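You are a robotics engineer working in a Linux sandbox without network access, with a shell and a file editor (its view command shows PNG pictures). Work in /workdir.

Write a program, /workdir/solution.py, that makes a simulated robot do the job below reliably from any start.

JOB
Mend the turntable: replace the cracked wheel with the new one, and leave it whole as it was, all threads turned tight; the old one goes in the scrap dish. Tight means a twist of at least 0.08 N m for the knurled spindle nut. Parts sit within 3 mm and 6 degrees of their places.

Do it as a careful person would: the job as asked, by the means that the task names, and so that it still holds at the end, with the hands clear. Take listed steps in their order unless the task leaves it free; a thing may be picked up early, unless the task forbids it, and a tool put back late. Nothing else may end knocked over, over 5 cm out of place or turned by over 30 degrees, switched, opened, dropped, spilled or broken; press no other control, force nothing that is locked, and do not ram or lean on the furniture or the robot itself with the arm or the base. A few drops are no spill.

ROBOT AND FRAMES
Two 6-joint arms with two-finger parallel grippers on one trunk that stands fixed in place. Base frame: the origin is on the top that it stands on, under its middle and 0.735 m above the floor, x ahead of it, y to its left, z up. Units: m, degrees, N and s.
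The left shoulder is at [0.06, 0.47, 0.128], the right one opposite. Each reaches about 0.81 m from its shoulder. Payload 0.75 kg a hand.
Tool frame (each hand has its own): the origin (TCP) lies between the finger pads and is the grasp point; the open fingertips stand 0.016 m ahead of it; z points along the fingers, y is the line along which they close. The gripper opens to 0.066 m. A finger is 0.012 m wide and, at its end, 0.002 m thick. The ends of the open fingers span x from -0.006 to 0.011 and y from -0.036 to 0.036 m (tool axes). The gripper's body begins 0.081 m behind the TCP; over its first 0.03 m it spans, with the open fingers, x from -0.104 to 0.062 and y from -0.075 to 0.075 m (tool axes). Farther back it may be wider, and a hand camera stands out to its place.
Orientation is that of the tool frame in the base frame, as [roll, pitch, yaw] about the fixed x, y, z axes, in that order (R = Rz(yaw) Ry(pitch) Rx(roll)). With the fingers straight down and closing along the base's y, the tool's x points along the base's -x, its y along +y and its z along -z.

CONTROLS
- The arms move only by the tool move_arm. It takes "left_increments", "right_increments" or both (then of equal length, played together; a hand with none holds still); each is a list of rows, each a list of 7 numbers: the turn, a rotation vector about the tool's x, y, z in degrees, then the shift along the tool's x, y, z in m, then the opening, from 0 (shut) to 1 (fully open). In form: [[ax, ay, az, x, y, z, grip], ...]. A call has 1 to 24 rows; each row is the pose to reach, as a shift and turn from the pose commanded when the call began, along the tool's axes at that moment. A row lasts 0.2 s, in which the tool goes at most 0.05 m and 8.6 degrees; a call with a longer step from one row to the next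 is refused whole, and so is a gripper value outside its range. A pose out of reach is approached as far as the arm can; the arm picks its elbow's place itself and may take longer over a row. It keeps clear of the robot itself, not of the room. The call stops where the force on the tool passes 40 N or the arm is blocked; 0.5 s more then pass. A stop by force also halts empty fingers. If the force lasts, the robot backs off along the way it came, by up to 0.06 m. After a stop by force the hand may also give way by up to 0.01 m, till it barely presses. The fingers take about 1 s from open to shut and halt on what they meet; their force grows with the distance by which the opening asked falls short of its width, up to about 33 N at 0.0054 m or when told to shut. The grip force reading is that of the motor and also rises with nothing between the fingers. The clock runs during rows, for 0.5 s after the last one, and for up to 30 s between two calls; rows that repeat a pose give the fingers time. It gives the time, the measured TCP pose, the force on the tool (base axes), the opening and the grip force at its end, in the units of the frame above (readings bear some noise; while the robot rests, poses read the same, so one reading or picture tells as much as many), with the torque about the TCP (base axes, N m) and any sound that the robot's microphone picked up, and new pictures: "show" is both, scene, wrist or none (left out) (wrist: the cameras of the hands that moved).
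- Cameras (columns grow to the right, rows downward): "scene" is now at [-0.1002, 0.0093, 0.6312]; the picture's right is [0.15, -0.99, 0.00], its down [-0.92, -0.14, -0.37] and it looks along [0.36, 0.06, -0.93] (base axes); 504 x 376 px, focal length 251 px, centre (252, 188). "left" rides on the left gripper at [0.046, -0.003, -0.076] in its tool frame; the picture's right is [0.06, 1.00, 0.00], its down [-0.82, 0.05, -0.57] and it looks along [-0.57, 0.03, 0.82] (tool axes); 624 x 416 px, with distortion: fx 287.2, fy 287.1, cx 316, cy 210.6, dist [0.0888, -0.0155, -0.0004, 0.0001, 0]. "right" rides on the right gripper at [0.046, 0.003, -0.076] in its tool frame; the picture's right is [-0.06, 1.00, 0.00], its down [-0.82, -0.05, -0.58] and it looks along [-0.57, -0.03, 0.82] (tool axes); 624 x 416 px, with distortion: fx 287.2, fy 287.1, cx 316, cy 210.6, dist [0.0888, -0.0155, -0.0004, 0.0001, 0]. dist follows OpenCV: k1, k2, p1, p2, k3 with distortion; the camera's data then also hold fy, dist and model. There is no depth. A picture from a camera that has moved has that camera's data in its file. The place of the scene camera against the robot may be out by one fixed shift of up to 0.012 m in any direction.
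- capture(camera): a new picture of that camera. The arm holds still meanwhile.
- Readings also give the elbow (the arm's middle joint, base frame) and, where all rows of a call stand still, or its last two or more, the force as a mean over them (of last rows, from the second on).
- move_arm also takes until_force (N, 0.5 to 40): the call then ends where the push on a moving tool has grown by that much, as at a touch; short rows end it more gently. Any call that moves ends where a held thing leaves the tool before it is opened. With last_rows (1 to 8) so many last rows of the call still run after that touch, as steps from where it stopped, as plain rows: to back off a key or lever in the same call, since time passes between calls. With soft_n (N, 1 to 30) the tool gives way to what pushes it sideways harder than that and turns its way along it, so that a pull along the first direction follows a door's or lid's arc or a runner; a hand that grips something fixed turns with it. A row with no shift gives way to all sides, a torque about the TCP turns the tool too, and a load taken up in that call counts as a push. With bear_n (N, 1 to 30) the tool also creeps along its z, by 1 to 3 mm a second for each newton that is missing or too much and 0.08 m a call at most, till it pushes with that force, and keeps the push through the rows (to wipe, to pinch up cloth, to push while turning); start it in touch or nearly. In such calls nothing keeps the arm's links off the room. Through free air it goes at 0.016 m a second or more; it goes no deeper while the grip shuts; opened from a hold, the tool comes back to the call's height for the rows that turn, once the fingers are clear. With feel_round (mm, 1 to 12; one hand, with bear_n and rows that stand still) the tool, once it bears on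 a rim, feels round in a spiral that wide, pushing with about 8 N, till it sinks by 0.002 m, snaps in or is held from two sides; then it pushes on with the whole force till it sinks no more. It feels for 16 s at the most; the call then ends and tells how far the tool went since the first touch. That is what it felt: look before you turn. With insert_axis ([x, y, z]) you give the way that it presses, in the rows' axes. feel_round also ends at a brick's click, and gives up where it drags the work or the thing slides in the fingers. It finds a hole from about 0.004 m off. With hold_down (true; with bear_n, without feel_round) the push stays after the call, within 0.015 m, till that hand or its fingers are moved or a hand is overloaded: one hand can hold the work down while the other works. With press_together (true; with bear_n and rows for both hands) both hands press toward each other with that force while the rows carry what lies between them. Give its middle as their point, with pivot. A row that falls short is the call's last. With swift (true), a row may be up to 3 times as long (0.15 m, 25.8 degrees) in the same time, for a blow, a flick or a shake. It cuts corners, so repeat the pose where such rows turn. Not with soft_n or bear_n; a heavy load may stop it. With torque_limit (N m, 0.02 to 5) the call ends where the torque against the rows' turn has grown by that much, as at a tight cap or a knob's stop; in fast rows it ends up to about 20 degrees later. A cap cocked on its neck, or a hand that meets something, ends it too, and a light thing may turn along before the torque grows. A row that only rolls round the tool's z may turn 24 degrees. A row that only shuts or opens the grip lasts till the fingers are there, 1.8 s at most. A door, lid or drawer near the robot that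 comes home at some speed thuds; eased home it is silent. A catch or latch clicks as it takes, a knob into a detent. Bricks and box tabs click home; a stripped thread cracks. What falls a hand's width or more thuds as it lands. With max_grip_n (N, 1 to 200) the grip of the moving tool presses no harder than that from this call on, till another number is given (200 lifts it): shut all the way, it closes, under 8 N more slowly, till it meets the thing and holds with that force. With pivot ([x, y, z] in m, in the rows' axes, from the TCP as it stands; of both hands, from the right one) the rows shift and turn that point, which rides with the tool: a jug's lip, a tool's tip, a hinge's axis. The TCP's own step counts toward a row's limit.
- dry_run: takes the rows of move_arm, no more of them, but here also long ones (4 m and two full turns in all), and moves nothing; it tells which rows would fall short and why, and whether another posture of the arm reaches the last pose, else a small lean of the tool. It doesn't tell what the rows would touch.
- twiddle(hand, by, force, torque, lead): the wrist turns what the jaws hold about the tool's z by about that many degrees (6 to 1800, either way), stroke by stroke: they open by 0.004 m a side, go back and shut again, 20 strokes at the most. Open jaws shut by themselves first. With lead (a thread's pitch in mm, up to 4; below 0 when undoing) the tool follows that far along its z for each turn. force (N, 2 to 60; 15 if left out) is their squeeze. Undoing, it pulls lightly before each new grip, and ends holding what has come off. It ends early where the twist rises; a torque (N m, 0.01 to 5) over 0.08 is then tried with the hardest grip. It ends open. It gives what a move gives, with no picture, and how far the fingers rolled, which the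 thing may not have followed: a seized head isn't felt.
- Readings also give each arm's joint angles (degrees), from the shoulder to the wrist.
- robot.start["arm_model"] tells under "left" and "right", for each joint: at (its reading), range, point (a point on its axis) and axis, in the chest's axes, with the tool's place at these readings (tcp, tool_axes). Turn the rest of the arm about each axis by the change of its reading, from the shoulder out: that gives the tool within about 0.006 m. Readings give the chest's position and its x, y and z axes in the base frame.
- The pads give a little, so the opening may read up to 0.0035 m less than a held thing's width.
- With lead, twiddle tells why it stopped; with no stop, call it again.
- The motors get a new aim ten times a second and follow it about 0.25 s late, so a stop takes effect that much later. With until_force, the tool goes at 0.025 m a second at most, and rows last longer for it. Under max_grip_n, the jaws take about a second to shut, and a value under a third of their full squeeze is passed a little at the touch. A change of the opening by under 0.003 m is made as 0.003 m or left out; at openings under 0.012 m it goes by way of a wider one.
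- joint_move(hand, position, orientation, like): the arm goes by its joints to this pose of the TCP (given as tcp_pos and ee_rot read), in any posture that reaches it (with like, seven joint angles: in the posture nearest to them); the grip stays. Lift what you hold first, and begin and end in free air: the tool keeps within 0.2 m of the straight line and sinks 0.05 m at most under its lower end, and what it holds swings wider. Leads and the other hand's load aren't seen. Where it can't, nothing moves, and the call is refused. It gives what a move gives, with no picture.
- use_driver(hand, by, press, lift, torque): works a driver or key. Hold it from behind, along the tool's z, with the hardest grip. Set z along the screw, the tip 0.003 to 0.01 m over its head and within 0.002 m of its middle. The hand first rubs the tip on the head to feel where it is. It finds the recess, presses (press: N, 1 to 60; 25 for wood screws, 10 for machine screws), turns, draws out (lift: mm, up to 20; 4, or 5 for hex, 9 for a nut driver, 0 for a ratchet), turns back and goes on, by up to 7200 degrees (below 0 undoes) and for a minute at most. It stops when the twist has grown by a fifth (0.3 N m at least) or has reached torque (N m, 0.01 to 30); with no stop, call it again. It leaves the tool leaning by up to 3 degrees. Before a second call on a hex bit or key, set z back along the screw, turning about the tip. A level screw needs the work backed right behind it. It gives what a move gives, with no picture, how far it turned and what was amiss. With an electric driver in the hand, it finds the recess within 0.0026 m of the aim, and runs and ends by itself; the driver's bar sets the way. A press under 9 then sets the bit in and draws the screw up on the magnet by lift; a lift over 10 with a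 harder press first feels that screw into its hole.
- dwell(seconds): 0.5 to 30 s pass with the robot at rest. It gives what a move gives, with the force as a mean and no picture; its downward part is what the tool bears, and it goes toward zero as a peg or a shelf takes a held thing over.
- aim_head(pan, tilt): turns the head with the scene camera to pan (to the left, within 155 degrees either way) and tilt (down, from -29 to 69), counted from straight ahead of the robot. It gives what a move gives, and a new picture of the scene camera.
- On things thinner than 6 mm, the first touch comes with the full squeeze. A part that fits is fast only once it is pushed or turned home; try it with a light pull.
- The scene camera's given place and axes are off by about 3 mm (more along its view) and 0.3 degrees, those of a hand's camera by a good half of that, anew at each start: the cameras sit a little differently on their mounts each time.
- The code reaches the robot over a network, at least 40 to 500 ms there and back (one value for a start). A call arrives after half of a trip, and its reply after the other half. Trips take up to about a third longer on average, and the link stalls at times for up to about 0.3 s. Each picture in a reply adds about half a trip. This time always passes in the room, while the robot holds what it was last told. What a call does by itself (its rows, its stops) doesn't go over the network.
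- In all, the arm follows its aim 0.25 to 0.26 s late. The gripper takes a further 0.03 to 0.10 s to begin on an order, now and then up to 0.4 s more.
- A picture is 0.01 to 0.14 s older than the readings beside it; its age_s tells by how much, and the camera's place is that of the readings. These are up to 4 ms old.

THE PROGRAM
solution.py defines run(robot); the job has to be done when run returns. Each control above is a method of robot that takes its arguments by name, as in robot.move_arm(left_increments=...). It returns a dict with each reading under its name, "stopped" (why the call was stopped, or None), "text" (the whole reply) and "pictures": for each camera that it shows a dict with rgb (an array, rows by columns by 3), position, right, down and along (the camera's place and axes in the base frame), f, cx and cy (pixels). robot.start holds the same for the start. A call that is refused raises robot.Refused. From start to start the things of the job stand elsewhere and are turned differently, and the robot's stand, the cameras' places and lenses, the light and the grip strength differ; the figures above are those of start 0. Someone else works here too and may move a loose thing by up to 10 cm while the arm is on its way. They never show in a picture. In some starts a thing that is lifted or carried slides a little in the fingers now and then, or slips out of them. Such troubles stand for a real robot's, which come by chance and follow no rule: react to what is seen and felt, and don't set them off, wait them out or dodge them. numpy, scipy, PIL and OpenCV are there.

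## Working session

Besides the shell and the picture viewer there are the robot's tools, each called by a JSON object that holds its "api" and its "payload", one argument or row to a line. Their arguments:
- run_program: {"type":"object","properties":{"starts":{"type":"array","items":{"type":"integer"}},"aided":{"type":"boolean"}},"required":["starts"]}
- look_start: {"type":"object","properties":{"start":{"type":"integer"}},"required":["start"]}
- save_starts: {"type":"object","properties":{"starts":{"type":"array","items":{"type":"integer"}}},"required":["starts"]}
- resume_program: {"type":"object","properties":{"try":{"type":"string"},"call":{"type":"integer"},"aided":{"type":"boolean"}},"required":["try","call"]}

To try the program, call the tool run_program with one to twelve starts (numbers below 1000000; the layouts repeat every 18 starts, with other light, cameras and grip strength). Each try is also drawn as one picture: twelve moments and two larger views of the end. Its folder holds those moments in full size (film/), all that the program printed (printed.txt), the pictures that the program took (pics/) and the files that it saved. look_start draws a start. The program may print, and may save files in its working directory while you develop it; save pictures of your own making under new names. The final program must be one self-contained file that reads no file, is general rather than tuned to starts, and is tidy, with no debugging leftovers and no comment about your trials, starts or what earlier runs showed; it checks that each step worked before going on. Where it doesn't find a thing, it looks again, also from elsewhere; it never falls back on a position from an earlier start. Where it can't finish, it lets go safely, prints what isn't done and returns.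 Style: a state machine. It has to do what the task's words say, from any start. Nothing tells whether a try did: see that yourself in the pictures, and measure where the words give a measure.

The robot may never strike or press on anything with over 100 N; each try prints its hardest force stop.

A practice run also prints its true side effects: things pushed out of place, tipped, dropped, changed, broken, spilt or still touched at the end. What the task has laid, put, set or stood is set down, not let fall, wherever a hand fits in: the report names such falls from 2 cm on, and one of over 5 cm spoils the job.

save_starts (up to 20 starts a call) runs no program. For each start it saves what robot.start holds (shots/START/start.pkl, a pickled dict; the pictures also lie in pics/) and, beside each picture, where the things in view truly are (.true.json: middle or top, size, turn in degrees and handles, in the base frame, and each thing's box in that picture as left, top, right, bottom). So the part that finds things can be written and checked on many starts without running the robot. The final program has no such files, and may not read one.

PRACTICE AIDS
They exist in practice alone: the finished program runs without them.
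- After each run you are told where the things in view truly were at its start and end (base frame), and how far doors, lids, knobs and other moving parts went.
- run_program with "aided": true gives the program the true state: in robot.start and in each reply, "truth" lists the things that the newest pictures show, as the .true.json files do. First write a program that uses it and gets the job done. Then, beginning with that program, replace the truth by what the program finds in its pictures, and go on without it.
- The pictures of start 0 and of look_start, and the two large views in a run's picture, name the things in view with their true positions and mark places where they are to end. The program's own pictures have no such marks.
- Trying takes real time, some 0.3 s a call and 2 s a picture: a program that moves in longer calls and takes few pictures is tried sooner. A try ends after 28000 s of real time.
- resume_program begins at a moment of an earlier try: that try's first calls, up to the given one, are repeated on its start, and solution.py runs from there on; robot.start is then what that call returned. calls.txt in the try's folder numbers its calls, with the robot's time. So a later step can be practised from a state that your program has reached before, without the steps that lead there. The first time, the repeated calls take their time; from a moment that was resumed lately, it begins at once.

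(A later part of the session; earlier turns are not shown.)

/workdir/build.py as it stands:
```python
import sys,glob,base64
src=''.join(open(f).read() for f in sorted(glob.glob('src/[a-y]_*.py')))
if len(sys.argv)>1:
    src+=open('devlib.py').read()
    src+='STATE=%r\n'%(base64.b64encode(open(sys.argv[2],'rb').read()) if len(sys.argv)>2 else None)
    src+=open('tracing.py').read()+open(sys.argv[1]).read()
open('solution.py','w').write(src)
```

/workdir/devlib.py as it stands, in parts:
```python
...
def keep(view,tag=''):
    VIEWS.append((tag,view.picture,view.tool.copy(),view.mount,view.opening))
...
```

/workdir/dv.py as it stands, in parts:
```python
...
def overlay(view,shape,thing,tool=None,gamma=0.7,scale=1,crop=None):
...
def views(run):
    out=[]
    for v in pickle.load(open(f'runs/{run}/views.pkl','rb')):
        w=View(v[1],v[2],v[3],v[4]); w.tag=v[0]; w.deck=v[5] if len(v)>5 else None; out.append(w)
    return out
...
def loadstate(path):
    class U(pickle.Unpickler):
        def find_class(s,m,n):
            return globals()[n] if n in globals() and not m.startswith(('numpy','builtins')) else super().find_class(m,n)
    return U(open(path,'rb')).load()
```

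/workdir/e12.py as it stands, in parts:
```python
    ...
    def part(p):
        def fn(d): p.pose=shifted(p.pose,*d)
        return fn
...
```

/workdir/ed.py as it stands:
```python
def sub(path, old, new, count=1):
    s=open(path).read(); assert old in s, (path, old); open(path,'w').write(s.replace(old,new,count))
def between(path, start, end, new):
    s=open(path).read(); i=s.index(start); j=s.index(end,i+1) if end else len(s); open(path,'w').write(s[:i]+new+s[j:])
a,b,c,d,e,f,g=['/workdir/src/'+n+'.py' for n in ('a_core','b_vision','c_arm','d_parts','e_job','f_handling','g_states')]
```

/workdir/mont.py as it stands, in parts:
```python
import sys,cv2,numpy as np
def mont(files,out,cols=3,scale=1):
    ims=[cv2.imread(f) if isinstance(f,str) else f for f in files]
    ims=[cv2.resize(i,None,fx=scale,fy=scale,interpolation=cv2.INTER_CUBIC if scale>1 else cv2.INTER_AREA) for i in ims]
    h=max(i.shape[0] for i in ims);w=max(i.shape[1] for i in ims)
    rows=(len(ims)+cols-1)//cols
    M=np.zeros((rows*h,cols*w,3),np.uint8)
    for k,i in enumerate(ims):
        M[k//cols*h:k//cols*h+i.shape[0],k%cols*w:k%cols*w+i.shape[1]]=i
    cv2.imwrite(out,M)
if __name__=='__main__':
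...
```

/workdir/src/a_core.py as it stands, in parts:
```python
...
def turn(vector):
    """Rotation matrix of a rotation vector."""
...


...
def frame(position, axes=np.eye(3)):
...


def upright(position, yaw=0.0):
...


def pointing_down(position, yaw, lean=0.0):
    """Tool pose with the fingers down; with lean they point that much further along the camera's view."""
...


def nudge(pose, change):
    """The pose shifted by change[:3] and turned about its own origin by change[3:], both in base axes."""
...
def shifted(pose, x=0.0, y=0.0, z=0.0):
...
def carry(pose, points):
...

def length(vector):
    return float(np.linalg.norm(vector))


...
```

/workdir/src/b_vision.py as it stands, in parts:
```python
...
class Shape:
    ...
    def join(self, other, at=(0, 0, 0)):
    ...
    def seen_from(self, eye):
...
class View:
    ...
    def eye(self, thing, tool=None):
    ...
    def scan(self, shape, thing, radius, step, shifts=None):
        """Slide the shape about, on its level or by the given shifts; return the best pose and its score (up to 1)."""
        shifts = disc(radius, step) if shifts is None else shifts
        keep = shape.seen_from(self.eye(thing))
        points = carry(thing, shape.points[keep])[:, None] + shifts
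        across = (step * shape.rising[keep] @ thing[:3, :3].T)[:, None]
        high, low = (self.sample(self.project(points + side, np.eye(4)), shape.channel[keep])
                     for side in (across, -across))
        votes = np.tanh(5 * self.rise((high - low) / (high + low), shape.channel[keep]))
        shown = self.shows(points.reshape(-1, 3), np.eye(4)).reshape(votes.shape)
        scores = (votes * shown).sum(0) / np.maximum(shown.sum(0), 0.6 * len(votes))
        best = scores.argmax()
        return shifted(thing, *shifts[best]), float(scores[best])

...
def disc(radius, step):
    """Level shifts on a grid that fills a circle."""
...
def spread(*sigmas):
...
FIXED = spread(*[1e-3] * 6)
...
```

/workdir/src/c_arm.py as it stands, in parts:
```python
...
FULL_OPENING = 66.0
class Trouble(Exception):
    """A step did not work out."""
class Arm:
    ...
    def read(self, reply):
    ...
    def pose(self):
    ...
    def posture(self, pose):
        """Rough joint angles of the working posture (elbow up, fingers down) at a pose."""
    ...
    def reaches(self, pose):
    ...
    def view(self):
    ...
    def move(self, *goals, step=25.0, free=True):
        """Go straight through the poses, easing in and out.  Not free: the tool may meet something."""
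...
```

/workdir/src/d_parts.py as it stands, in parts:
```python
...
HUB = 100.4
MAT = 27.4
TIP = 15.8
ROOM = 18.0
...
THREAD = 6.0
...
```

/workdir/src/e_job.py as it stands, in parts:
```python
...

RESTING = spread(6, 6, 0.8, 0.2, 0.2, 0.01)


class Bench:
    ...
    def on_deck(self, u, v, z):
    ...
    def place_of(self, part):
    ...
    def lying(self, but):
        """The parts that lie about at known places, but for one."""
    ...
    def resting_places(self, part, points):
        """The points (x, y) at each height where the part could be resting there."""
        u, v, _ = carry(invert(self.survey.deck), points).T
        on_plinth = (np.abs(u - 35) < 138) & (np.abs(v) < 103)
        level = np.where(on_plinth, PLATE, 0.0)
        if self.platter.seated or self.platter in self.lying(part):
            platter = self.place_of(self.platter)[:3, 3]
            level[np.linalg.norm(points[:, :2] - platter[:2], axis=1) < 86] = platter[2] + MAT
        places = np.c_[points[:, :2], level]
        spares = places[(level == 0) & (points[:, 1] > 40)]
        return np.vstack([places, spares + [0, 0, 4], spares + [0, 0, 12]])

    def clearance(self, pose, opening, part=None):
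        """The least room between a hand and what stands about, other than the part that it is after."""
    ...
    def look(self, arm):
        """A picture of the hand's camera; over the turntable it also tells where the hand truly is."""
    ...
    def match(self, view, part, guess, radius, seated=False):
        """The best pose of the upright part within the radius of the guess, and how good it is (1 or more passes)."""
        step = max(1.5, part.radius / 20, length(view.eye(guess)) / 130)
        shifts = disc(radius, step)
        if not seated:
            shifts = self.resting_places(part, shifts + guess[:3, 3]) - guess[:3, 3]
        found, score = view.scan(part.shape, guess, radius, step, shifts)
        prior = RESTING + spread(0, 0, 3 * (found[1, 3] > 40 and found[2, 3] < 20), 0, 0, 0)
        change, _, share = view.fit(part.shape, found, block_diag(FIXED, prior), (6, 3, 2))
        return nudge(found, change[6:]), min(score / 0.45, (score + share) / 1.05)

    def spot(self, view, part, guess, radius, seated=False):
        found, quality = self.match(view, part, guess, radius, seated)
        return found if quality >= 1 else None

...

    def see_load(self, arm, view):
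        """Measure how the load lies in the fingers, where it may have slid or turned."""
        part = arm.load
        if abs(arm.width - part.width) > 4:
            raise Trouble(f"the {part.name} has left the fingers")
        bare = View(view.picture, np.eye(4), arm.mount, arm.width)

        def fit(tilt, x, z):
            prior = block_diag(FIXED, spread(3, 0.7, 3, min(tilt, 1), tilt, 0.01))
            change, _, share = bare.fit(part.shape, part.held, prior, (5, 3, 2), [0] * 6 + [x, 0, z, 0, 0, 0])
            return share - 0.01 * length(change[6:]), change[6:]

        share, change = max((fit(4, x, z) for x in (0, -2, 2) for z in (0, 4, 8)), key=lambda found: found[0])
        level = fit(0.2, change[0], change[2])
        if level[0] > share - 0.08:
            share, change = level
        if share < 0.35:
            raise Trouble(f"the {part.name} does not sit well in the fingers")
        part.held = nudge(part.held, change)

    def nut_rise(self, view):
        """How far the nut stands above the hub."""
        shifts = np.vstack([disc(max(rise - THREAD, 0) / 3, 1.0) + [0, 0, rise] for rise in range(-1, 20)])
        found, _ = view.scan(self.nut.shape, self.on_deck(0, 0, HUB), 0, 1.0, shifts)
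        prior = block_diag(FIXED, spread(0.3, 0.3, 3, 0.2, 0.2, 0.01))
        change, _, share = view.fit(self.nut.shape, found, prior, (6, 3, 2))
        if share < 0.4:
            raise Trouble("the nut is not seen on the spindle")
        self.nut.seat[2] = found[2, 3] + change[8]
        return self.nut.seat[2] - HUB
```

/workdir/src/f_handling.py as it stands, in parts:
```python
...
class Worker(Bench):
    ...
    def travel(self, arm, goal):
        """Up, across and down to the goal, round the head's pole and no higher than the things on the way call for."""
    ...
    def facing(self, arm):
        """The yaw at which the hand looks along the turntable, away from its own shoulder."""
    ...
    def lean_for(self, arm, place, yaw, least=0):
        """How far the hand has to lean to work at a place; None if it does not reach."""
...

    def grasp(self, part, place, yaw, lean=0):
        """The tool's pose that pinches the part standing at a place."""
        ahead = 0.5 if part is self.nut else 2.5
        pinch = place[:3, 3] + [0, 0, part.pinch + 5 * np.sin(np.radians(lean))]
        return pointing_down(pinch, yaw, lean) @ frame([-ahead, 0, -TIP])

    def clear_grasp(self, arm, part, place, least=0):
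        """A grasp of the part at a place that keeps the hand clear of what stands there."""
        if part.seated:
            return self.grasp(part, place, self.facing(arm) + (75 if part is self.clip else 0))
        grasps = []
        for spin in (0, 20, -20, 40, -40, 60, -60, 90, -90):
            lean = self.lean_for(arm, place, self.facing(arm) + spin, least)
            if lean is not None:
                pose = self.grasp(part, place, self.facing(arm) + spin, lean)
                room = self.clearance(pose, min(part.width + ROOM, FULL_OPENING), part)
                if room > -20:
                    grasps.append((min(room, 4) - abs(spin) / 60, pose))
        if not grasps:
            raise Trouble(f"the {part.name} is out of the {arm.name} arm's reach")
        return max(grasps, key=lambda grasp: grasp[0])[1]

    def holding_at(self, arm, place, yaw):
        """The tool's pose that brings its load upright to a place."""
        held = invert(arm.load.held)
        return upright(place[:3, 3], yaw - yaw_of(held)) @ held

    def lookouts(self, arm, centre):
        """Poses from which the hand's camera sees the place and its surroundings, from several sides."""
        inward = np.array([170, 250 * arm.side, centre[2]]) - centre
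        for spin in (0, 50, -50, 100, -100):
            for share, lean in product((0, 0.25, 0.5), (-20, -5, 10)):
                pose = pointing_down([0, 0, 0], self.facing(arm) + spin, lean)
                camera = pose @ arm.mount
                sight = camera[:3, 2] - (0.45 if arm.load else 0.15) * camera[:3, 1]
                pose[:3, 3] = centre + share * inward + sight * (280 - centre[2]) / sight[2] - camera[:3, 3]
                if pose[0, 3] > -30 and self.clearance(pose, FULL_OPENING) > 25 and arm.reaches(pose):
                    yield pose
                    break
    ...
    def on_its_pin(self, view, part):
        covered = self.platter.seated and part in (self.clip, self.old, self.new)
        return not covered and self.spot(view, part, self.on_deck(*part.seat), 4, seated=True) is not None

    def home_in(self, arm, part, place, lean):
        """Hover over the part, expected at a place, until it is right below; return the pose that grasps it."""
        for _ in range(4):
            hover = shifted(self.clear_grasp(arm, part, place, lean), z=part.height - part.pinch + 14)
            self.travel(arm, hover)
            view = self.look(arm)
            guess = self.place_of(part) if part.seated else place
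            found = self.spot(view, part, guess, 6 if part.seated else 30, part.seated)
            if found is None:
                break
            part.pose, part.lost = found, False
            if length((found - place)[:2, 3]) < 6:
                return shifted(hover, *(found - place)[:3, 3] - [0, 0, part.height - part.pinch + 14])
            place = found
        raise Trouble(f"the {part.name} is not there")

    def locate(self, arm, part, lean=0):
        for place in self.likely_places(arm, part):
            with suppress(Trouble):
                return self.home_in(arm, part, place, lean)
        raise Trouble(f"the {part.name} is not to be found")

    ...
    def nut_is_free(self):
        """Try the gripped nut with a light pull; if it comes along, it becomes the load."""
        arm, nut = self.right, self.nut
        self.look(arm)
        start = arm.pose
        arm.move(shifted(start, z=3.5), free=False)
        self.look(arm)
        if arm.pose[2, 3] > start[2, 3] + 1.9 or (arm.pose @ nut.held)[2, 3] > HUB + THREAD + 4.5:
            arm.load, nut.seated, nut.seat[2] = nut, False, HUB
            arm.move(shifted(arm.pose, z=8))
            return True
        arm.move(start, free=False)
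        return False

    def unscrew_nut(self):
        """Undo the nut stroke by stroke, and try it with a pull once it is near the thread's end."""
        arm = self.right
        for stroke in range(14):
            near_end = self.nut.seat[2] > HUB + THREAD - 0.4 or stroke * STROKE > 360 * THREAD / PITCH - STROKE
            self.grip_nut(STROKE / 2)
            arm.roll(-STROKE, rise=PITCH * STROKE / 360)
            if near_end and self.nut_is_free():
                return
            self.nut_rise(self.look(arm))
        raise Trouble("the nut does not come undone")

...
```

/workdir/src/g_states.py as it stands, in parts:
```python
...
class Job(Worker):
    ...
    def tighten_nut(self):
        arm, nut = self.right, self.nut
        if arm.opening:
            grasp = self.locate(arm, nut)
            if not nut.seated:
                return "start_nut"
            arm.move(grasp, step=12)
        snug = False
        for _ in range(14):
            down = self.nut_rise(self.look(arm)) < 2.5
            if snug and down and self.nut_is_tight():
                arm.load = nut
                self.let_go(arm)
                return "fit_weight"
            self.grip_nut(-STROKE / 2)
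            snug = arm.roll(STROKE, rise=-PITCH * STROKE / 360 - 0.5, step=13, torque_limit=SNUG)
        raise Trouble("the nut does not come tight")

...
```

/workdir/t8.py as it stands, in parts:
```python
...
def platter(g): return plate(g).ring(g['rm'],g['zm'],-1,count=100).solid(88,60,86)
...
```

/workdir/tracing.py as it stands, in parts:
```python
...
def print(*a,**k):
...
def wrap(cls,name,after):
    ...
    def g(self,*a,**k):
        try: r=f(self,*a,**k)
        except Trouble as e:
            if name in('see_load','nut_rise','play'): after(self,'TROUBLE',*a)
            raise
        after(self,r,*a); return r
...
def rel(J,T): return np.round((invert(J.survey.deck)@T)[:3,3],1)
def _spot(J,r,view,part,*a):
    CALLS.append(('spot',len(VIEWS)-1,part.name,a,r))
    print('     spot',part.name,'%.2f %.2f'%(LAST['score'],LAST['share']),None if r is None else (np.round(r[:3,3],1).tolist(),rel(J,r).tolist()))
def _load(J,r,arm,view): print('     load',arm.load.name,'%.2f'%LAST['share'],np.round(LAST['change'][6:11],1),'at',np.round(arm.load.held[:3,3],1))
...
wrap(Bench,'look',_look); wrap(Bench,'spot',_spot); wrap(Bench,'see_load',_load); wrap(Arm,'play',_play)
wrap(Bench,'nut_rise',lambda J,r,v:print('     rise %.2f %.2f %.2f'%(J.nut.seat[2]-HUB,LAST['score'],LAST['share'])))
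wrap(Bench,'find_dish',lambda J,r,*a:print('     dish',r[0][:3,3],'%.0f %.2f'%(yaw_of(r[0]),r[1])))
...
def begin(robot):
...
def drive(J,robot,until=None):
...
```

```bash
cd /workdir && python3 - <<'EOF'
from ed import *
sub(f,'''        arm.move(shifted(start, z=3.5), free=False)
        self.look(arm)
        if arm.pose[2, 3] > start[2, 3] + 1.9 or''','''        arm.move(shifted(start, z=4), free=False)
        self.look(arm)
        if arm.pose[2, 3] > start[2, 3] + 2.6 or''')
between(e,'    def nut_rise(self, view):',None,'''    def see_nut(self, view):
        """Measure how high the nut stands on the spindle; false if it does not show there."""
        shifts = np.array([[0, 0, rise] for rise in np.arange(-1, THREAD + 3)])
        found, _ = view.scan(self.nut.shape, self.on_deck(0, 0, HUB), 0, 1.0, shifts)
        prior = block_diag(FIXED, spread(0.3, 0.3, 3, 0.2, 0.2, 0.01))
        change, _, share = view.fit(self.nut.shape, found, prior, (6, 3, 2))
        if share > 0.45:
            self.nut.seat[2] = found[2, 3] + change[8]
        return share > 0.45
''')
sub(f,'self.nut_rise(self.look(arm))','self.see_nut(self.look(arm))')
sub(g,'down = self.nut_rise(self.look(arm)) < 2.5','down = self.see_nut(self.look(arm)) and nut.seat[2] < HUB + 2.5')
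sub(f,'''        covered = self.platter.seated and part in (self.clip, self.old, self.new)
''','''        if part is self.nut:
            return self.see_nut(view)
        covered = self.platter.seated and part in (self.clip, self.old, self.new)
''')
between(e,'        if self.platter.seated or self.platter in self.lying(part):','        places = np.c_','''        for other in self.parts:
            if other in self.lying(part) or other.seated and other is not part:
                foot = self.place_of(other)[:3, 3]
                for radius, top in ((86, MAT), (19, 40)) if other is self.platter else ((other.radius, other.height),):
                    over = np.linalg.norm(points[:, :2] - foot[:2], axis=1) < radius
                    level[over] = np.maximum(level[over], foot[2] + top)
''')
sub(e,'''    def spot(self, view, part''','''    def match_askew(self, view, part, guess, radius):
        """Like match, for a part that may have fallen and leans on something."""
        step = max(2, part.radius / 15, length(view.eye(guess)) / 100)
        places = self.resting_places(part, disc(radius, step) + guess[:3, 3])
        tilts = [[0, 0, 0]] + [turn([0, 0, heading]) @ [0, tilt, 0] for tilt in (15, 30, 45, 60)
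                               for heading in range(0, 360, 30 if tilt > 15 else 45)]
        scans = []
        for tilt in tilts:
            centre = guess[:3, 3] * [1, 1, 0] + [0, 0, 2 + part.radius * np.sin(np.radians(length(tilt)))]
            scans.append(view.scan(part.shape, frame(centre, turn(tilt)), radius, step, places - centre * [1, 1, 0]))
        fits = []
        for found, score in sorted(scans, key=lambda scan: -scan[1])[:6]:
            change, _, share = view.fit(part.shape, found, block_diag(FIXED, ASKEW), (10, 6, 4, 3, 2))
            fits.append((nudge(found, change[6:]), min(score / 0.45, share / 0.6)))
        return max(fits, key=lambda fit: fit[1])

    def spot(self, view, part''')
sub(e,'''RESTING = spread(6, 6, 0.8, 0.2, 0.2, 0.01)
''','''RESTING = spread(6, 6, 0.8, 0.2, 0.2, 0.01)
ASKEW = spread(8, 8, 8, 8, 8, 0.01)
''')
s=open('tracing.py').read().replace("wrap(Bench,'nut_rise'","wrap(Bench,'see_nut'").replace("'nut_rise',",""); open('tracing.py','w').write(s)
EOF
cat > t56.py <<'EOF'
from dv import *
import time
def tl(T): a=T[:3,2]; return 'tilt %.0f head %.0f'%(np.degrees(np.arccos(a[2])),np.degrees(np.arctan2(a[1],a[0])))
ims=[]
for run,st,name,ks,R in (('048_start546','107','nut',(21,22,23,24,26,28),40),('046_start524','127','platter',(26,27,28,29),110)):
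    J,n=loadstate(f'runs/{run}/state{st}.pkl'); V=views(run); part=getattr(J,name)
    for k in ks:
        v=V[k]; J.survey.deck=v.deck; t=time.time()
        T,q=J.match_askew(v,part,part.pose,R)
        _,sc=v.scan(part.shape,T,0,1.5); sh=v.fit(part.shape,T,block_diag(FIXED,FIXED),(2,))[2]
        print(run,k,T[:3,3],tl(T),'q %.2f score %.2f share %.2f %.1fs'%(q,sc,sh,time.time()-t))
        ims.append(cv2.resize(overlay(v,part.shape,T,scale=2 if name=='nut' else 1,crop=130 if name=='nut' else 380),(250,250)))
mont(ims,'o.png',5)
EOF
python3 t56.py
```

```text
048_start546 21 [ 170.16 -223.37  106.67] tilt 31 head 87 q 1.60 score 0.92 share 0.95 1.9s
048_start546 22 [ 169.94 -223.32  106.37] tilt 32 head 88 q 1.64 score 0.89 share 0.99 3.0s
048_start546 23 [ 168.31 -224.29  106.76] tilt 31 head 87 q 1.51 score 0.91 share 0.88 1.7s
048_start546 24 [ 167.87 -224.28  105.96] tilt 32 head 88 q 1.53 score 0.85 share 0.91 3.2s
048_start546 26 [ 167.43 -225.56  106.5 ] tilt 32 head 88 q 1.62 score 0.90 share 0.97 3.4s
048_start546 28 [ 166.63 -225.88  106.74] tilt 32 head 87 q 1.58 score 0.90 share 0.93 3.5s
046_start524 26 [ 238.52 -421.47   42.91] tilt 28 head 9 q 1.65 score 0.99 share 0.99 5.4sTraceback (most recent call last):
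  File "/workdir/t56.py", line 9, in <module>
    T,q=J.match_askew(v,part,part.pose,R)
        ~~~~~~~~~~~~~^^^^^^^^^^^^^^^^^^^^
  File "<string>", line 772, in match_askew
  File "<string>", line 279, in scan
  File "<string>", line 279, in <genexpr>
  File "<string>", line 265, in sample
  File "<string>", line 265, in <genexpr>
cv2.error: OpenCV(4.12.0) /io/opencv/modules/imgproc/src/imgwarp.cpp:1703: error: (-215:Assertion failed) !_map1.empty() in function 'remap'
```

View /workdir/o.png

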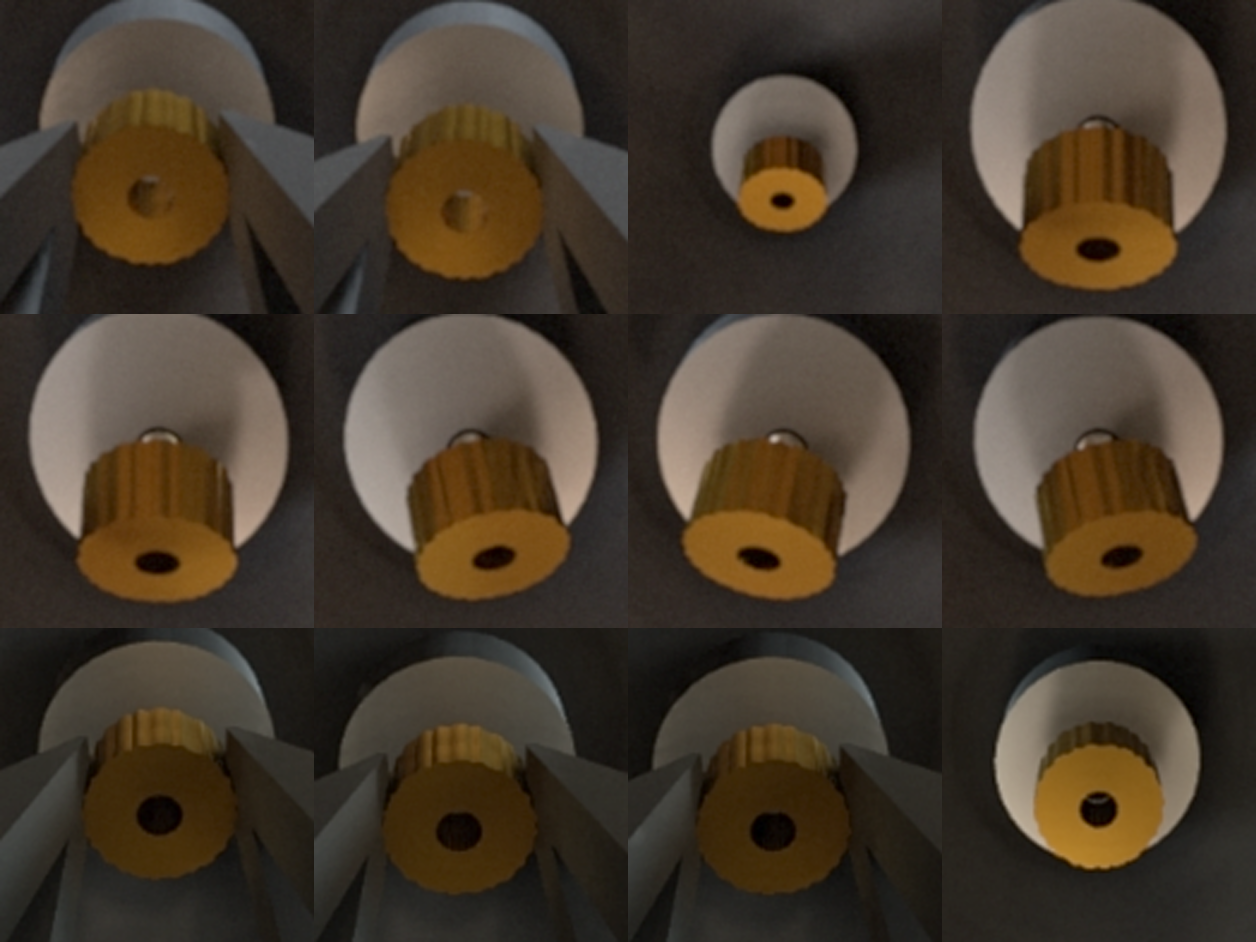

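```bash
cd /workdir && python3 - <<'EOF'
from ed import *
sub(b,'''        keep = shape.seen_from(self.eye(thing))
        points = carry''','''        keep = shape.seen_from(self.eye(thing))
        if not keep.any():
            return thing, 0.0
        points = carry''')
sub(a,'''def length(vector):''','''def tilt_of(pose):
    return np.degrees(np.arccos(np.clip(pose[2, 2], -1, 1)))


def length(vector):''')
between(f,'    def grasp(self, part, place, yaw, lean=0):','    def holding_at','''    def grasp(self, part, place, yaw, lean=0):
        """The tool's pose that pinches the part at a place."""
        ahead = 0.5 if part is self.nut else 2.5
        skew = length(np.cross(pointing_down([0, 0, 0], yaw, lean)[:3, 2], place[:3, 2]))
        return pointing_down(carry(place, [0, 0, part.pinch + 5 * skew]), yaw, lean) @ frame([-ahead, 0, -TIP])

    def approaches(self, arm, place, least):
        """Yaws and leans of the hand that suit a part at a place, each with a cost.

        A tilted part is taken across its level diameter, and along its axis as far as the hand can lean."""
        tilt = tilt_of(place)
        if tilt < 6:
            for spin in (0, 20, -20, 40, -40, 60, -60, 90, -90):
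                lean = self.lean_for(arm, place, self.facing(arm) + spin, least)
                if lean is not None:
                    yield self.facing(arm) + spin, lean, abs(spin) / 60
        else:
            heading = np.degrees(np.arctan2(place[1, 2], place[0, 2]))
            for (yaw, sense), lean in product(((heading, -1), (heading + 180, 1)), np.linspace(0, min(tilt, 35), 4)):
                pose = pointing_down(place[:3, 3] + [0, 0, 50], yaw, sense * lean)
                if tilt - lean < 35 and arm.reaches(pose):
                    yield yaw, sense * lean, (tilt - lean) / 10 + abs(arm.posture(pose)[5]) / 120

    def clear_grasp(self, arm, part, place, least=0):
        """A grasp of the part at a place that keeps the hand clear of what stands there."""
        if part.seated:
            return self.grasp(part, place, self.facing(arm) + (75 if part is self.clip else 0))
        grasps = []
        for yaw, lean, cost in self.approaches(arm, place, least):
            pose = self.grasp(part, place, yaw, lean)
            room = self.clearance(pose, min(part.width + ROOM, FULL_OPENING), part)
            if room > -20:
                grasps.append((min(room, 4) - cost, pose))
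        if not grasps:
            raise Trouble(f"the {part.name} is out of the {arm.name} arm's reach")
        return max(grasps, key=lambda grasp: grasp[0])[1]

''')
between(f,'    def home_in(self','    def locate(self','''    def home_in(self, arm, part, place, lean):
        """Hover over the part, expected at a place, until it is right below; return the pose that grasps it."""
        for _ in range(5):
            grasp = self.clear_grasp(arm, part, place, lean)
            self.travel(arm, shifted(grasp, z=part.height - part.pinch + 14))
            view = self.look(arm)
            if part.seated:
                found = self.spot(view, part, self.place_of(part), 6, seated=True)
            else:
                found = self.spot(view, part, place, 30, askew=True)
            if found is None:
                break
            part.pose, part.lost = found, False
            if length((found - place)[:3, 3]) < 6 and length((found - place)[:3, 2]) < 0.1:
                return shifted(grasp, *(found - place)[:3, 3])
            place = found
        raise Trouble(f"the {part.name} is not there")

''')
between(e,'    def spot(self, view, part','    def see_load','''    def spot(self, view, part, guess, radius, seated=False, askew=False):
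        """The part's pose within the radius of the guess, or None; with askew, it need not lie flat."""
        found, quality = self.match(view, part, guess, radius, seated)
        if askew and quality < 1.3:
            other, other_quality = self.match_askew(view, part, guess, radius)
            if other_quality > quality + 0.15:
                found, quality = other, other_quality
        return found if quality >= 1 else None

    def sightings(self, view, part, centre, radius):
        """Places about the centre that look like the part, the likeliest first."""
        found = [self.match(view, part, upright(centre + shift), 36) for shift in disc(radius, 50)]
        if max(quality for _, quality in found) < 1.3:
            found.append(self.match_askew(view, part, upright(centre), 90))
        taken = [other.pose for other in self.lying(part)]
        for place, quality in sorted(found, key=lambda sighting: -sighting[1])[:6]:
            if quality > 0.8 and all(length((place - other)[:2, 3]) > 20 for other in taken):
                taken.append(place)
                yield place

''')
sub(e,'''        found, score = view.scan(part.shape, guess, radius, step, shifts)
        prior = RESTING''','''        found, score = view.scan(part.shape, guess if seated else upright(guess[:3, 3]), radius, step, shifts)
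        prior = RESTING''')
EOF
python3 t56.py; cat runs/04[058]_*/log.txt | awk '/spot/ && !/None/{n=$2; for(i=3;i<=NF;i++) if($i ~ /^[01]\.[0-9][0-9]$/){s=$i; h=$(i+1); break}; q=s/0.45; r=(s+h)/1.05; if(r<q)q=r; c[n]++; if(q<1.3){lo[n]++; print n,s,h,q}} END{for(k in c) print k,c[k],lo[k]+0}' | tail -30
```

```text
048_start546 21 [ 170.16 -223.37  106.67] tilt 31 head 87 q 1.60 score 0.92 share 0.95 1.9s
048_start546 22 [ 169.94 -223.32  106.37] tilt 32 head 88 q 1.64 score 0.89 share 0.99 3.4s
048_start546 23 [ 168.31 -224.29  106.76] tilt 31 head 87 q 1.51 score 0.91 share 0.88 2.0s
048_start546 24 [ 167.87 -224.28  105.96] tilt 32 head 88 q 1.53 score 0.85 share 0.91 3.0s
048_start546 26 [ 167.43 -225.56  106.5 ] tilt 32 head 88 q 1.62 score 0.90 share 0.97 3.7s
048_start546 28 [ 166.63 -225.88  106.74] tilt 32 head 87 q 1.58 score 0.90 share 0.93 3.0s
046_start524 26 [ 238.52 -421.47   42.91] tilt 28 head 9 q 1.65 score 0.99 share 0.99 3.9s
046_start524 27 [ 242.12 -419.84   40.25] tilt 29 head 8 q 1.39 score 0.99 share 0.99 3.1s
046_start524 28 [ 240.93 -423.43   42.05] tilt 29 head 10 q 1.35 score 0.99 share 0.90 3.7s
046_start524 29 [ 238.33 -418.28   42.37] tilt 29 head 8 q 1.38 score 0.98 share 1.00 3.5s
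axle 0.76 0.50 1.2
cracked 0.57 0.72 1.22857
cracked 0.59 0.68 1.20952
axle 0.77 0.43 1.14286
axle 0.76 0.57 1.26667
cracked 0.58 0.90 1.28889
cracked 0.58 0.94 1.28889
cracked 0.57 0.62 1.13333
cracked 0.57 0.68 1.19048
cracked 0.58 0.84 1.28889
cracked 0.56 0.86 1.24444
platter 0.98 0.37 1.28571
cracked 0.66 0.57 1.17143
cracked 0.62 0.58 1.14286
platter 0.98 0.24 1.1619
platter 0.97 0.16 1.07619
platter 0.98 0.27 1.19048
cracked 0.61 0.75 1.29524
platter 0.98 0.16 1.08571
axle 0.84 0.43 1.20952
axle 0.82 0.53 1.28571
platter 0.98 0.15 1.07619
cracked 0.63 0.56 1.13333
cracked 0.63 0.61 1.18095
platter 120 11
spindle 96 0
record 134 0
new 135 0
axle 185 7
cracked 126 17
```

```bash
cd /workdir && python3 - <<'EOF'
from ed import *
sub(e,'''        if askew and quality < 1.3:
            other, other_quality = self.match_askew(view, part, guess, radius)
            if other_quality > quality + 0.15:
                found, quality = other, other_quality
''','''        if askew and quality < 1:
            found, quality = self.match_askew(view, part, guess, radius)
''')
s=open('tracing.py').read()
s=s.replace("rel(J,r).tolist()))","rel(J,r).tolist()),*(['TILT %.0f'%tilt_of(r)] if r is not None and tilt_of(r)>3 else []))")
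s+="wrap(Bench,'match_askew',lambda J,r,*a:print('     askew %.2f'%r[1],np.round(r[0][:3,3]),'tilt %.0f'%tilt_of(r[0])))\n"
open('tracing.py','w').write(s)
EOF
cat > e16.py <<'EOF'

def run(robot):
    J,robot=begin(robot); drive(J,robot,until=UNTIL)
UNTIL='remove_platter'
EOF
python3 build.py e16.py runs/048_start546/state107.pkl
```

```text
(no output)
```

{"api": "resume_program", "payload": {
  "try": "048_start546",
  "call": 107
}}

```text
start 546: the program ran to its end; ended at 1233 s after 374 calls; force stops 2, the hardest at 49 N; side effects: none; picture: runs/049_start546/film.png
truly, at the start (base frame, m): turntable middle [0.175, -0.192, 0.054], turned 91.0 degrees; new wheel middle [0.251, 0.159, 0.017], turned 103.0 degrees; platter middle [0.176, -0.227, 0.08], turned 91.0 degrees; record weight middle [0.176, -0.227, 0.117], turned 91.0 degrees; turntable scrap top [0.002, 0.167, 0.004], turned 104.0 degrees; spares tray middle [0.209, 0.185, 0.006], turned 103.0 degrees
truly, at the end (base frame, m): turntable middle [0.174, -0.195, 0.054], turned 90.0 degrees; new wheel middle [0.251, 0.159, 0.017], turned 103.0 degrees; platter middle [0.174, -0.229, 0.08], turned 90.0 degrees; record weight middle [0.009, -0.285, 0.017], turned 91.0 degrees; turntable scrap top [0.002, 0.167, 0.004], turned 104.0 degrees; spares tray middle [0.209, 0.185, 0.006], turned 103.0 degrees; scrap dish middle [0.002, 0.167, 0.011], turned 104.0 degrees; turntable leaflet middle [-0.196, -0.086, 0.133], turned 94.0 degrees
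TROUBLE #172 remove_nut the spindle nut is not to be found
TROUBLE #249 remove_nut the spindle nut is not to be found
TROUBLE #327 remove_nut the spindle nut is not to be found
TROUBLE #403 remove_nut the spindle nut is not to be found
TROUBLE #481 remove_nut the spindle nut is not to be found
GIVE UP
```

```bash
cd /workdir && cut -c1-170 runs/049_start546/log.txt | head -48; grep -n "TROUBLE r" runs/049_start546/log.txt | cut -c1-170
```

```text
== remove_nut 185s stash 107
  #110 v0 r 0.73 [-0.5 -1.5  0.7  0.2  0.1  0.1] deck [ 169.6 -227.2]
     rise 0.00 0.32 0.23
     askew 1.62 [ 170. -223.  106.] tilt 31
  #112 v1 r 0.86 [-0.2  0.2  0.3 -0.4 -0.   0. ] deck [ 169.  -227.9]
     spot spindle nut 0.87 0.47 ([170.0, -217.7, 100.6], [10.2, -1.0, 100.6])
  #114 v2 r 0.77 [-1.3 -0.2 -0.9  0.2  0.3  0.1] deck [ 168.6 -228.2]
     askew 1.64 [ 169. -224.  106.] tilt 32
     spot spindle nut 0.62 0.96 ([169.0, -224.3, 106.4], [3.9, -0.4, 106.4]) TILT 32
  #116 v3 r 0.89 [-0.9 -1.3  1.5 -0.2 -0.4 -0. ] deck [ 167. -229.]
     spot spindle nut 0.88 0.47 ([168.0, -218.9, 100.5], [10.2, -1.0, 100.5])
  #118 v4 r 0.76 [-1.2  0.4 -0.9  0.4  0.2 -0. ] deck [ 166.6 -229.3]
     askew 1.64 [ 167. -225.  106.] tilt 32
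     spot spindle nut 0.63 0.96 ([167.0, -225.4, 106.3], [3.9, -0.4, 106.3]) TILT 32
  #120 v5 r 0.88 [-0.2 -0.7  0.7 -0.3 -0.2 -0. ] deck [ 166.1 -229.6]
     spot spindle nut 0.89 0.47 ([167.0, -219.4, 100.6], [10.2, -1.0, 100.6])
  #122 v6 r 0.78 [ 0.6 -0.5 -0.3  0.2  0.1 -0.1] deck [ 165.5 -229.9]
     rise 0.00 0.29 0.18
     askew 1.51 [ 166. -226.  107.] tilt 31
  #124 v7 r 0.86 [-1.   0.2  0.1 -0.1 -0.1  0. ] deck [ 165.4 -229.8]
     spot spindle nut 0.90 0.47 ([166.5, -219.7, 100.5], [10.2, -1.1, 100.5])
  #126 v8 r 0.78 [ 0.   0.2 -0.7  0.1 -0.1  0.1] deck [ 165.4 -230. ]
     askew 1.64 [ 166. -226.  107.] tilt 32
     spot spindle nut 0.65 0.99 ([165.8, -226.2, 106.5], [3.8, -0.4, 106.5]) TILT 32
  #128 v9 r 0.87 [-0.  -0.7  0.5 -0.2  0.  -0. ] deck [ 165.3 -230.1]
     spot spindle nut 0.90 0.48 ([166.2, -219.9, 100.7], [10.2, -1.0, 100.7])
  #130 v10 r 0.77 [-0.1  0.7 -0.3  0.4  0.2  0. ] deck [ 165.  -230.2]
     askew 1.62 [ 165. -226.  106.] tilt 32
     spot spindle nut 0.63 0.99 ([165.5, -226.4, 106.5], [3.9, -0.4, 106.5]) TILT 32
  #132 v11 r 0.86 [-0.3 -0.9  0.6 -0.3 -0.2 -0.1] deck [ 164.8 -230.3]
     spot spindle nut 0.88 0.48 ([165.8, -220.1, 100.4], [10.1, -1.1, 100.4])
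  #134 v12 r 0.87 [-0.4  0.4  0.2  0.2 -0.2 -0.2] deck [ 164.9 -230.4]
     rise 0.00 0.24 0.09
     askew 1.55 [ 165. -226.  107.] tilt 31
  #136 v13 r 0.88 [ 0.5 -0.6 -0.7 -0.2  0.1  0.3] deck [ 164.9 -230.3]
     spot spindle nut 0.88 0.47 ([165.8, -220.0, 100.3], [10.4, -0.9, 100.3])
  #138 v14 r 0.77 [ 0.   0.9  0.4  0.2 -0.  -0.1] deck [ 165.  -230.3]
     askew 1.62 [ 165. -226.  106.] tilt 32
     spot spindle nut 0.64 1.00 ([165.4, -226.3, 106.3], [4.0, -0.4, 106.3]) TILT 32
  #140 v15 r 0.88 [ 0.1 -0.6  0.1 -0.2  0.1  0. ] deck [ 165.  -230.3]
     spot spindle nut 0.90 0.50 ([165.9, -220.1, 100.5], [10.2, -1.0, 100.5])
  #142 v16 r 0.76 [-0.1  0.7  0.1  0.2 -0.1 -0. ] deck [ 165.  -230.3]
     askew 1.62 [ 165. -226.  106.] tilt 32
     spot spindle nut 0.62 0.96 ([165.4, -226.4, 106.4], [3.9, -0.5, 106.4]) TILT 32
  #144 v17 r 0.87 [ 0.5  0.2 -0.3 -0.2 -0.   0. ] deck [ 165.  -230.3]
     spot spindle nut 0.88 0.53 ([166.0, -220.2, 100.5], [10.1, -1.0, 100.5])
  #146 v18 r 0.89 [-0.3  0.4  0.3  0.1  0.1  0. ] deck [ 164.9 -230.2]
     rise 0.00 0.27 0.18
80:#172 375s      TROUBLE r p [199.73 -50.29  69.11] yaw 111.3 z [0.08 1.42] w 65.5 F [-2.2 -6.1  0.1] Tz 0.03
125:#213 487s      TROUBLE r p [ 63.99 -66.96 122.21] yaw 30.4 z [0.67 1.9 ] w 65.5 F [ -0.4 -10.3  -4.1] Tz -0.02
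```

```bash
cd /workdir && cat > t57.py <<'EOF'
from dv import *
import os,re
from multiprocessing import Pool
def job(run):
    out=[]
    V=views(run); raw=pickle.load(open(f'runs/{run}/views.pkl','rb')); C=pickle.load(open(f'runs/{run}/calls.pkl','rb'))
    states=sorted(int(s[-7:-4]) for s in glob.glob(f'runs/{run}/state*.pkl'))
    for i,(_,k,name,a,r) in enumerate(C):
        cam=(V[k].tool@V[k].mount)[2,3]
        if abs(cam-280)<6 and len(a)==2:
            nxt=[c for c in C[i+1:i+6] if c[2]==name and c[4] is not None]
            if not nxt: continue
            true=nxt[0][4]
            J,n=loadstate(f'runs/{run}/state%03d.pkl'%max(s for s in states if s<=raw[k][7])); J.survey.deck=V[k].deck
            part=[p for p in J.parts if p.name==name][0]; part.seated=False; part.lost=True
            c=V[k].tool[:3,3]*[1,1,0]
            F=[J.match(V[k],part,upright(c+s),36) for s in disc(160,50)]
            t=[q for p,q in F if length((p-true)[:2,3])<12]; f=[q for p,q in F if length((p-true)[:2,3])>=25 and all(length((p-o.pose)[:2,3])>20 for o in J.lying(part))]
            A,qa=J.match_askew(V[k],part,upright(c),90)
            out.append('%s %-13s true %.2f false %.2f | askew %.2f off %.0f tilt %.0f'%(run[-3:],name,max(t,default=0),max(f),qa,length((A-true)[:3,3]),tilt_of(A)))
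    return out
if __name__=='__main__':
    runs=[r[5:] for r in sorted(glob.glob('runs/04[56]_*'))]
    with Pool(os.cpu_count()) as p:
        R=sum(p.map(job,runs),[])
    print('\n'.join(sorted(R,key=lambda s:s[4:17])))
EOF
nproc; OMP_NUM_THREADS=1 python3 t57.py
```

```text
2
520 axle clip     true 1.69 false 0.99 | askew 1.44 off 1 tilt 2
522 axle clip     true 1.61 false 1.07 | askew 1.22 off 5 tilt 41
525 axle clip     true 1.61 false 1.06 | askew 1.67 off 9 tilt 15
526 axle clip     true 1.56 false 1.03 | askew 1.56 off 7 tilt 19
527 axle clip     true 0.17 false 1.01 | askew 0.78 off 56 tilt 71
527 axle clip     true 1.51 false 0.87 | askew 1.67 off 13 tilt 17
520 cracked wheel true 1.67 false 0.79 | askew 0.68 off 81 tilt 66
522 cracked wheel true 1.58 false 0.73 | askew 0.58 off 59 tilt 60
525 cracked wheel true 1.64 false 0.88 | askew 1.39 off 0 tilt 2
526 cracked wheel true 1.53 false 0.78 | askew 1.47 off 0 tilt 1
527 cracked wheel true 1.36 false 0.73 | askew 1.46 off 0 tilt 2
411 new wheel     true 1.72 false 0.74 | askew 1.62 off 1 tilt 2
413 new wheel     true 1.69 false 0.63 | askew 1.52 off 3 tilt 1
416 new wheel     true 1.77 false 0.66 | askew 1.62 off 1 tilt 1
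503 new wheel     true 1.82 false 0.68 | askew 1.67 off 3 tilt 2
505 new wheel     true 1.77 false 0.63 | askew 1.61 off 2 tilt 4
508 new wheel     true 1.67 false 0.67 | askew 1.52 off 1 tilt 3
510 new wheel     true 1.71 false 0.62 | askew 1.53 off 2 tilt 1
515 new wheel     true 1.73 false 0.71 | askew 1.67 off 2 tilt 3
520 new wheel     true 1.89 false 0.79 | askew 1.67 off 2 tilt 1
522 new wheel     true 1.87 false 0.81 | askew 1.67 off 2 tilt 1
525 new wheel     true 1.89 false 0.74 | askew 1.67 off 1 tilt 1
411 platter       true 1.63 false 0.45 | askew 0.44 off 222 tilt 49
413 platter       true 1.89 false 0.35 | askew 1.67 off 3 tilt 1
416 platter       true 1.80 false 0.38 | askew 1.61 off 1 tilt 1
503 platter       true 1.84 false 0.34 | askew 1.55 off 2 tilt 0
510 platter       true 1.84 false 0.55 | askew 1.65 off 3 tilt 0
515 platter       true 1.89 false 0.39 | askew 1.67 off 2 tilt 0
522 platter       true 1.89 false 0.50 | askew 1.67 off 2 tilt 0
525 platter       true 0.00 false 1.84 | askew 1.59 off 71 tilt 0
525 platter       true 1.67 false 0.22 | askew 0.40 off 178 tilt 62
526 platter       true 1.82 false 0.44 | askew 1.67 off 2 tilt 1
527 platter       true 1.90 false 0.38 | askew 1.67 off 2 tilt 0
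527 platter       true 1.88 false 0.40 | askew 1.67 off 2 tilt 0
411 record weight true 1.62 false 0.71 | askew 1.51 off 3 tilt 2
413 record weight true 1.68 false 1.00 | askew 1.58 off 2 tilt 4
416 record weight true 1.65 false 0.68 | askew 1.51 off 3 tilt 5
503 record weight true 0.96 false 0.73 | askew 0.95 off 17 tilt 34
503 record weight true 1.18 false 0.84 | askew 1.46 off 0 tilt 0
510 record weight true 1.66 false 0.76 | askew 1.58 off 3 tilt 2
515 record weight true 1.04 false 0.96 | askew 0.88 off 15 tilt 32
515 record weight true 1.67 false 0.90 | askew 1.60 off 3 tilt 1
520 record weight true 1.72 false 0.73 | askew 1.58 off 2 tilt 1
522 record weight true 1.70 false 0.75 | askew 1.27 off 4 tilt 8
525 record weight true 1.71 false 0.86 | askew 1.49 off 2 tilt 1
526 record weight true 1.74 false 0.96 | askew 1.62 off 2 tilt 1
527 record weight true 1.77 false 0.72 | askew 1.49 off 2 tilt 2
411 spindle nut   true 1.08 false 0.59 | askew 1.02 off 7 tilt 7
413 spindle nut   true 1.58 false 0.56 | askew 1.62 off 13 tilt 17
416 spindle nut   true 1.20 false 0.56 | askew 1.18 off 4 tilt 10
503 spindle nut   true 1.53 false 0.62 | askew 1.59 off 14 tilt 17
510 spindle nut   true 1.62 false 0.78 | askew 1.41 off 9 tilt 18
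515 spindle nut   true 1.53 false 0.96 | askew 1.51 off 2 tilt 2
520 spindle nut   true 1.60 false 0.92 | askew 0.50 off 147 tilt 25
521 spindle nut   true 1.74 false 0.78 | askew 1.64 off 1 tilt 7
522 spindle nut   true 1.53 false 0.93 | askew 1.60 off 6 tilt 10
525 spindle nut   true 1.41 false 0.89 | askew 1.45 off 9 tilt 15
526 spindle nut   true 1.47 false 0.97 | askew 1.61 off 6 tilt 10
527 spindle nut   true 1.34 false 0.70 | askew 1.43 off 10 tilt 13
```

```bash
cd /workdir && python3 - <<'EOF'
from ed import *
sub(e,'if askew and quality < 1:','if askew and (quality < 1 or tilt_of(guess) > TILTED):')
sub(e,'''[:6]:
            if quality > 0.8 and all''','''[:6]:
            if quality >= 1 and all''')
sub(f,'if tilt < 6:','if tilt < TILTED:')
sub(e,'''ASKEW = spread(8, 8, 8, 8, 8, 0.01)
''','''ASKEW = spread(8, 8, 8, 8, 8, 0.01)
TILTED = 6.0
''')
sub(f,'''            self.travel(arm, shifted(grasp, z=part.height - part.pinch + 14))
            view = self.look(arm)
''','''            self.travel(arm, self.hover(part, grasp))
            view = self.look(arm)
''')
sub(f,'''    def home_in(self''','''    def hover(self, part, grasp):
        """The lowest pose above a grasp at which the open hand has room."""
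        for rise in range(14, 80, 12):
            pose = shifted(grasp, z=part.height - part.pinch + rise)
            if part.seated or self.clearance(pose, FULL_OPENING, part) > 3:
                return pose
        raise Trouble(f"there is no room for the hand above the {part.name}")

    def home_in(self''')
EOF
cat > t58.py <<'EOF'
from dv import *
import re
for run in sorted(glob.glob('runs/048_*'))+sorted(glob.glob('runs/040_*')):
    out=[]
    for m in re.finditer(r'== (scrap_old_wheel|fetch_new_wheel|fit_new_wheel|fit_clip|fit_platter|start_nut|fit_weight) \d+s stash (\d+)',open(run+'/log.txt').read()):
        J,n=loadstate(f'{run}/state{int(m[2]):03d}.pkl')
        part={'scrap_old_wheel':J.old,'fetch_new_wheel':J.new,'fit_new_wheel':J.new,'fit_clip':J.clip,'fit_platter':J.platter,'start_nut':J.nut,'fit_weight':J.weight}[m[1]]
        arm=J.left if m[1] in('scrap_old_wheel','fetch_new_wheel') else J.right
        if part.seated or part.lost: continue
        g=J.clear_grasp(arm,part,part.pose); h=shifted(g,z=part.height-part.pinch+14)
        out.append('%.0f/%.0f'%(J.clearance(g,min(66,part.width+ROOM),part),J.clearance(h,66,part)))
    print(run[-3:],*out)
EOF
python3 t58.py; python3 build.py e16.py runs/048_start546/state107.pkl
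```

```text
540 13/19 59/63 13/20 31/35 36/45 24/24 32/55
541 15/20 39/39 12/18 29/36 36/45 31/31 27/37
542 16/21 64/79 12/18 28/37 36/45 20/31 29/37
543 13/20 52/52 13/19 30/36 37/44 30/30 27/34
544 15/21 71/80 12/19 30/35 35/50 29/29 28/43
545 15/22 49/49 12/18 31/36 37/49 14/20 27/40
546
547 15/22 59/59 12/18 26/37 36/48 30/30 25/46
548 15/22 37/37 11/18 31/37 37/48 30/30 26/48
549 14/19 68/80 13/19 32/36 36/47 23/25 24/33
550 14/22 37/37 11/17 29/36 36/48 32/32 25/38
551 13/19 43/43 12/18 28/37 36/43 25/25 32/55
306 11/17 59/64 13/19 30/35 35/41 25/25 32/54
307 11/17 34/34 13/19 29/36 36/41 31/31 26/37
309 14/22 52/52 11/17 30/37 38/40 28/28 29/33
310 14/21 72/80 12/18 31/35 35/45 30/30 27/41
312 6/12 109/109 11/17 29/36 35/42 12/16 20/18
313 14/22 59/63 12/19 27/37 34/44 31/31 24/46
316 13/20 36/36 12/18 25/37 35/42 29/29 24/38
317 14/20 39/39 12/18 29/36 36/42 25/25 34/55
318 6/13 67/80 12/19 31/36 37/39 26/26 23/29
320 14/22 33/33 12/18 27/37 35/42 30/30 25/45
321 14/22 75/80 12/18 28/39 38/42 31/31 26/43
322 11/17 54/54 13/19 30/35 35/40 26/26 30/53
```

{"api": "resume_program", "payload": {
  "try": "048_start546",
  "call": 107
}}

```text
start 546: the program ran to its end; ended at 233 s after 23 calls; force stops 0; side effects: none; picture: runs/050_start546/film.png
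truly, at the start (base frame, m): turntable middle [0.175, -0.192, 0.054], turned 91.0 degrees; new wheel middle [0.251, 0.159, 0.017], turned 103.0 degrees; platter middle [0.176, -0.227, 0.08], turned 91.0 degrees; record weight middle [0.176, -0.227, 0.117], turned 91.0 degrees; turntable scrap top [0.002, 0.167, 0.004], turned 104.0 degrees; spares tray middle [0.209, 0.185, 0.006], turned 103.0 degrees
truly, at the end (base frame, m): turntable middle [0.174, -0.195, 0.054], turned 90.0 degrees; new wheel middle [0.251, 0.159, 0.017], turned 103.0 degrees; platter middle [0.174, -0.229, 0.08], turned 90.0 degrees; record weight middle [0.009, -0.285, 0.017], turned 91.0 degrees; knurled spindle nut middle [0.002, -0.199, 0.006], turned -13.0 degrees; turntable scrap top [0.002, 0.167, 0.004], turned 104.0 degrees; turntable leaflet middle [-0.196, -0.086, 0.133], turned 94.0 degrees; spares tray middle [0.209, 0.185, 0.006], turned 103.0 degrees; scrap dish middle [0.002, 0.167, 0.011], turned 104.0 degrees
DONE
```

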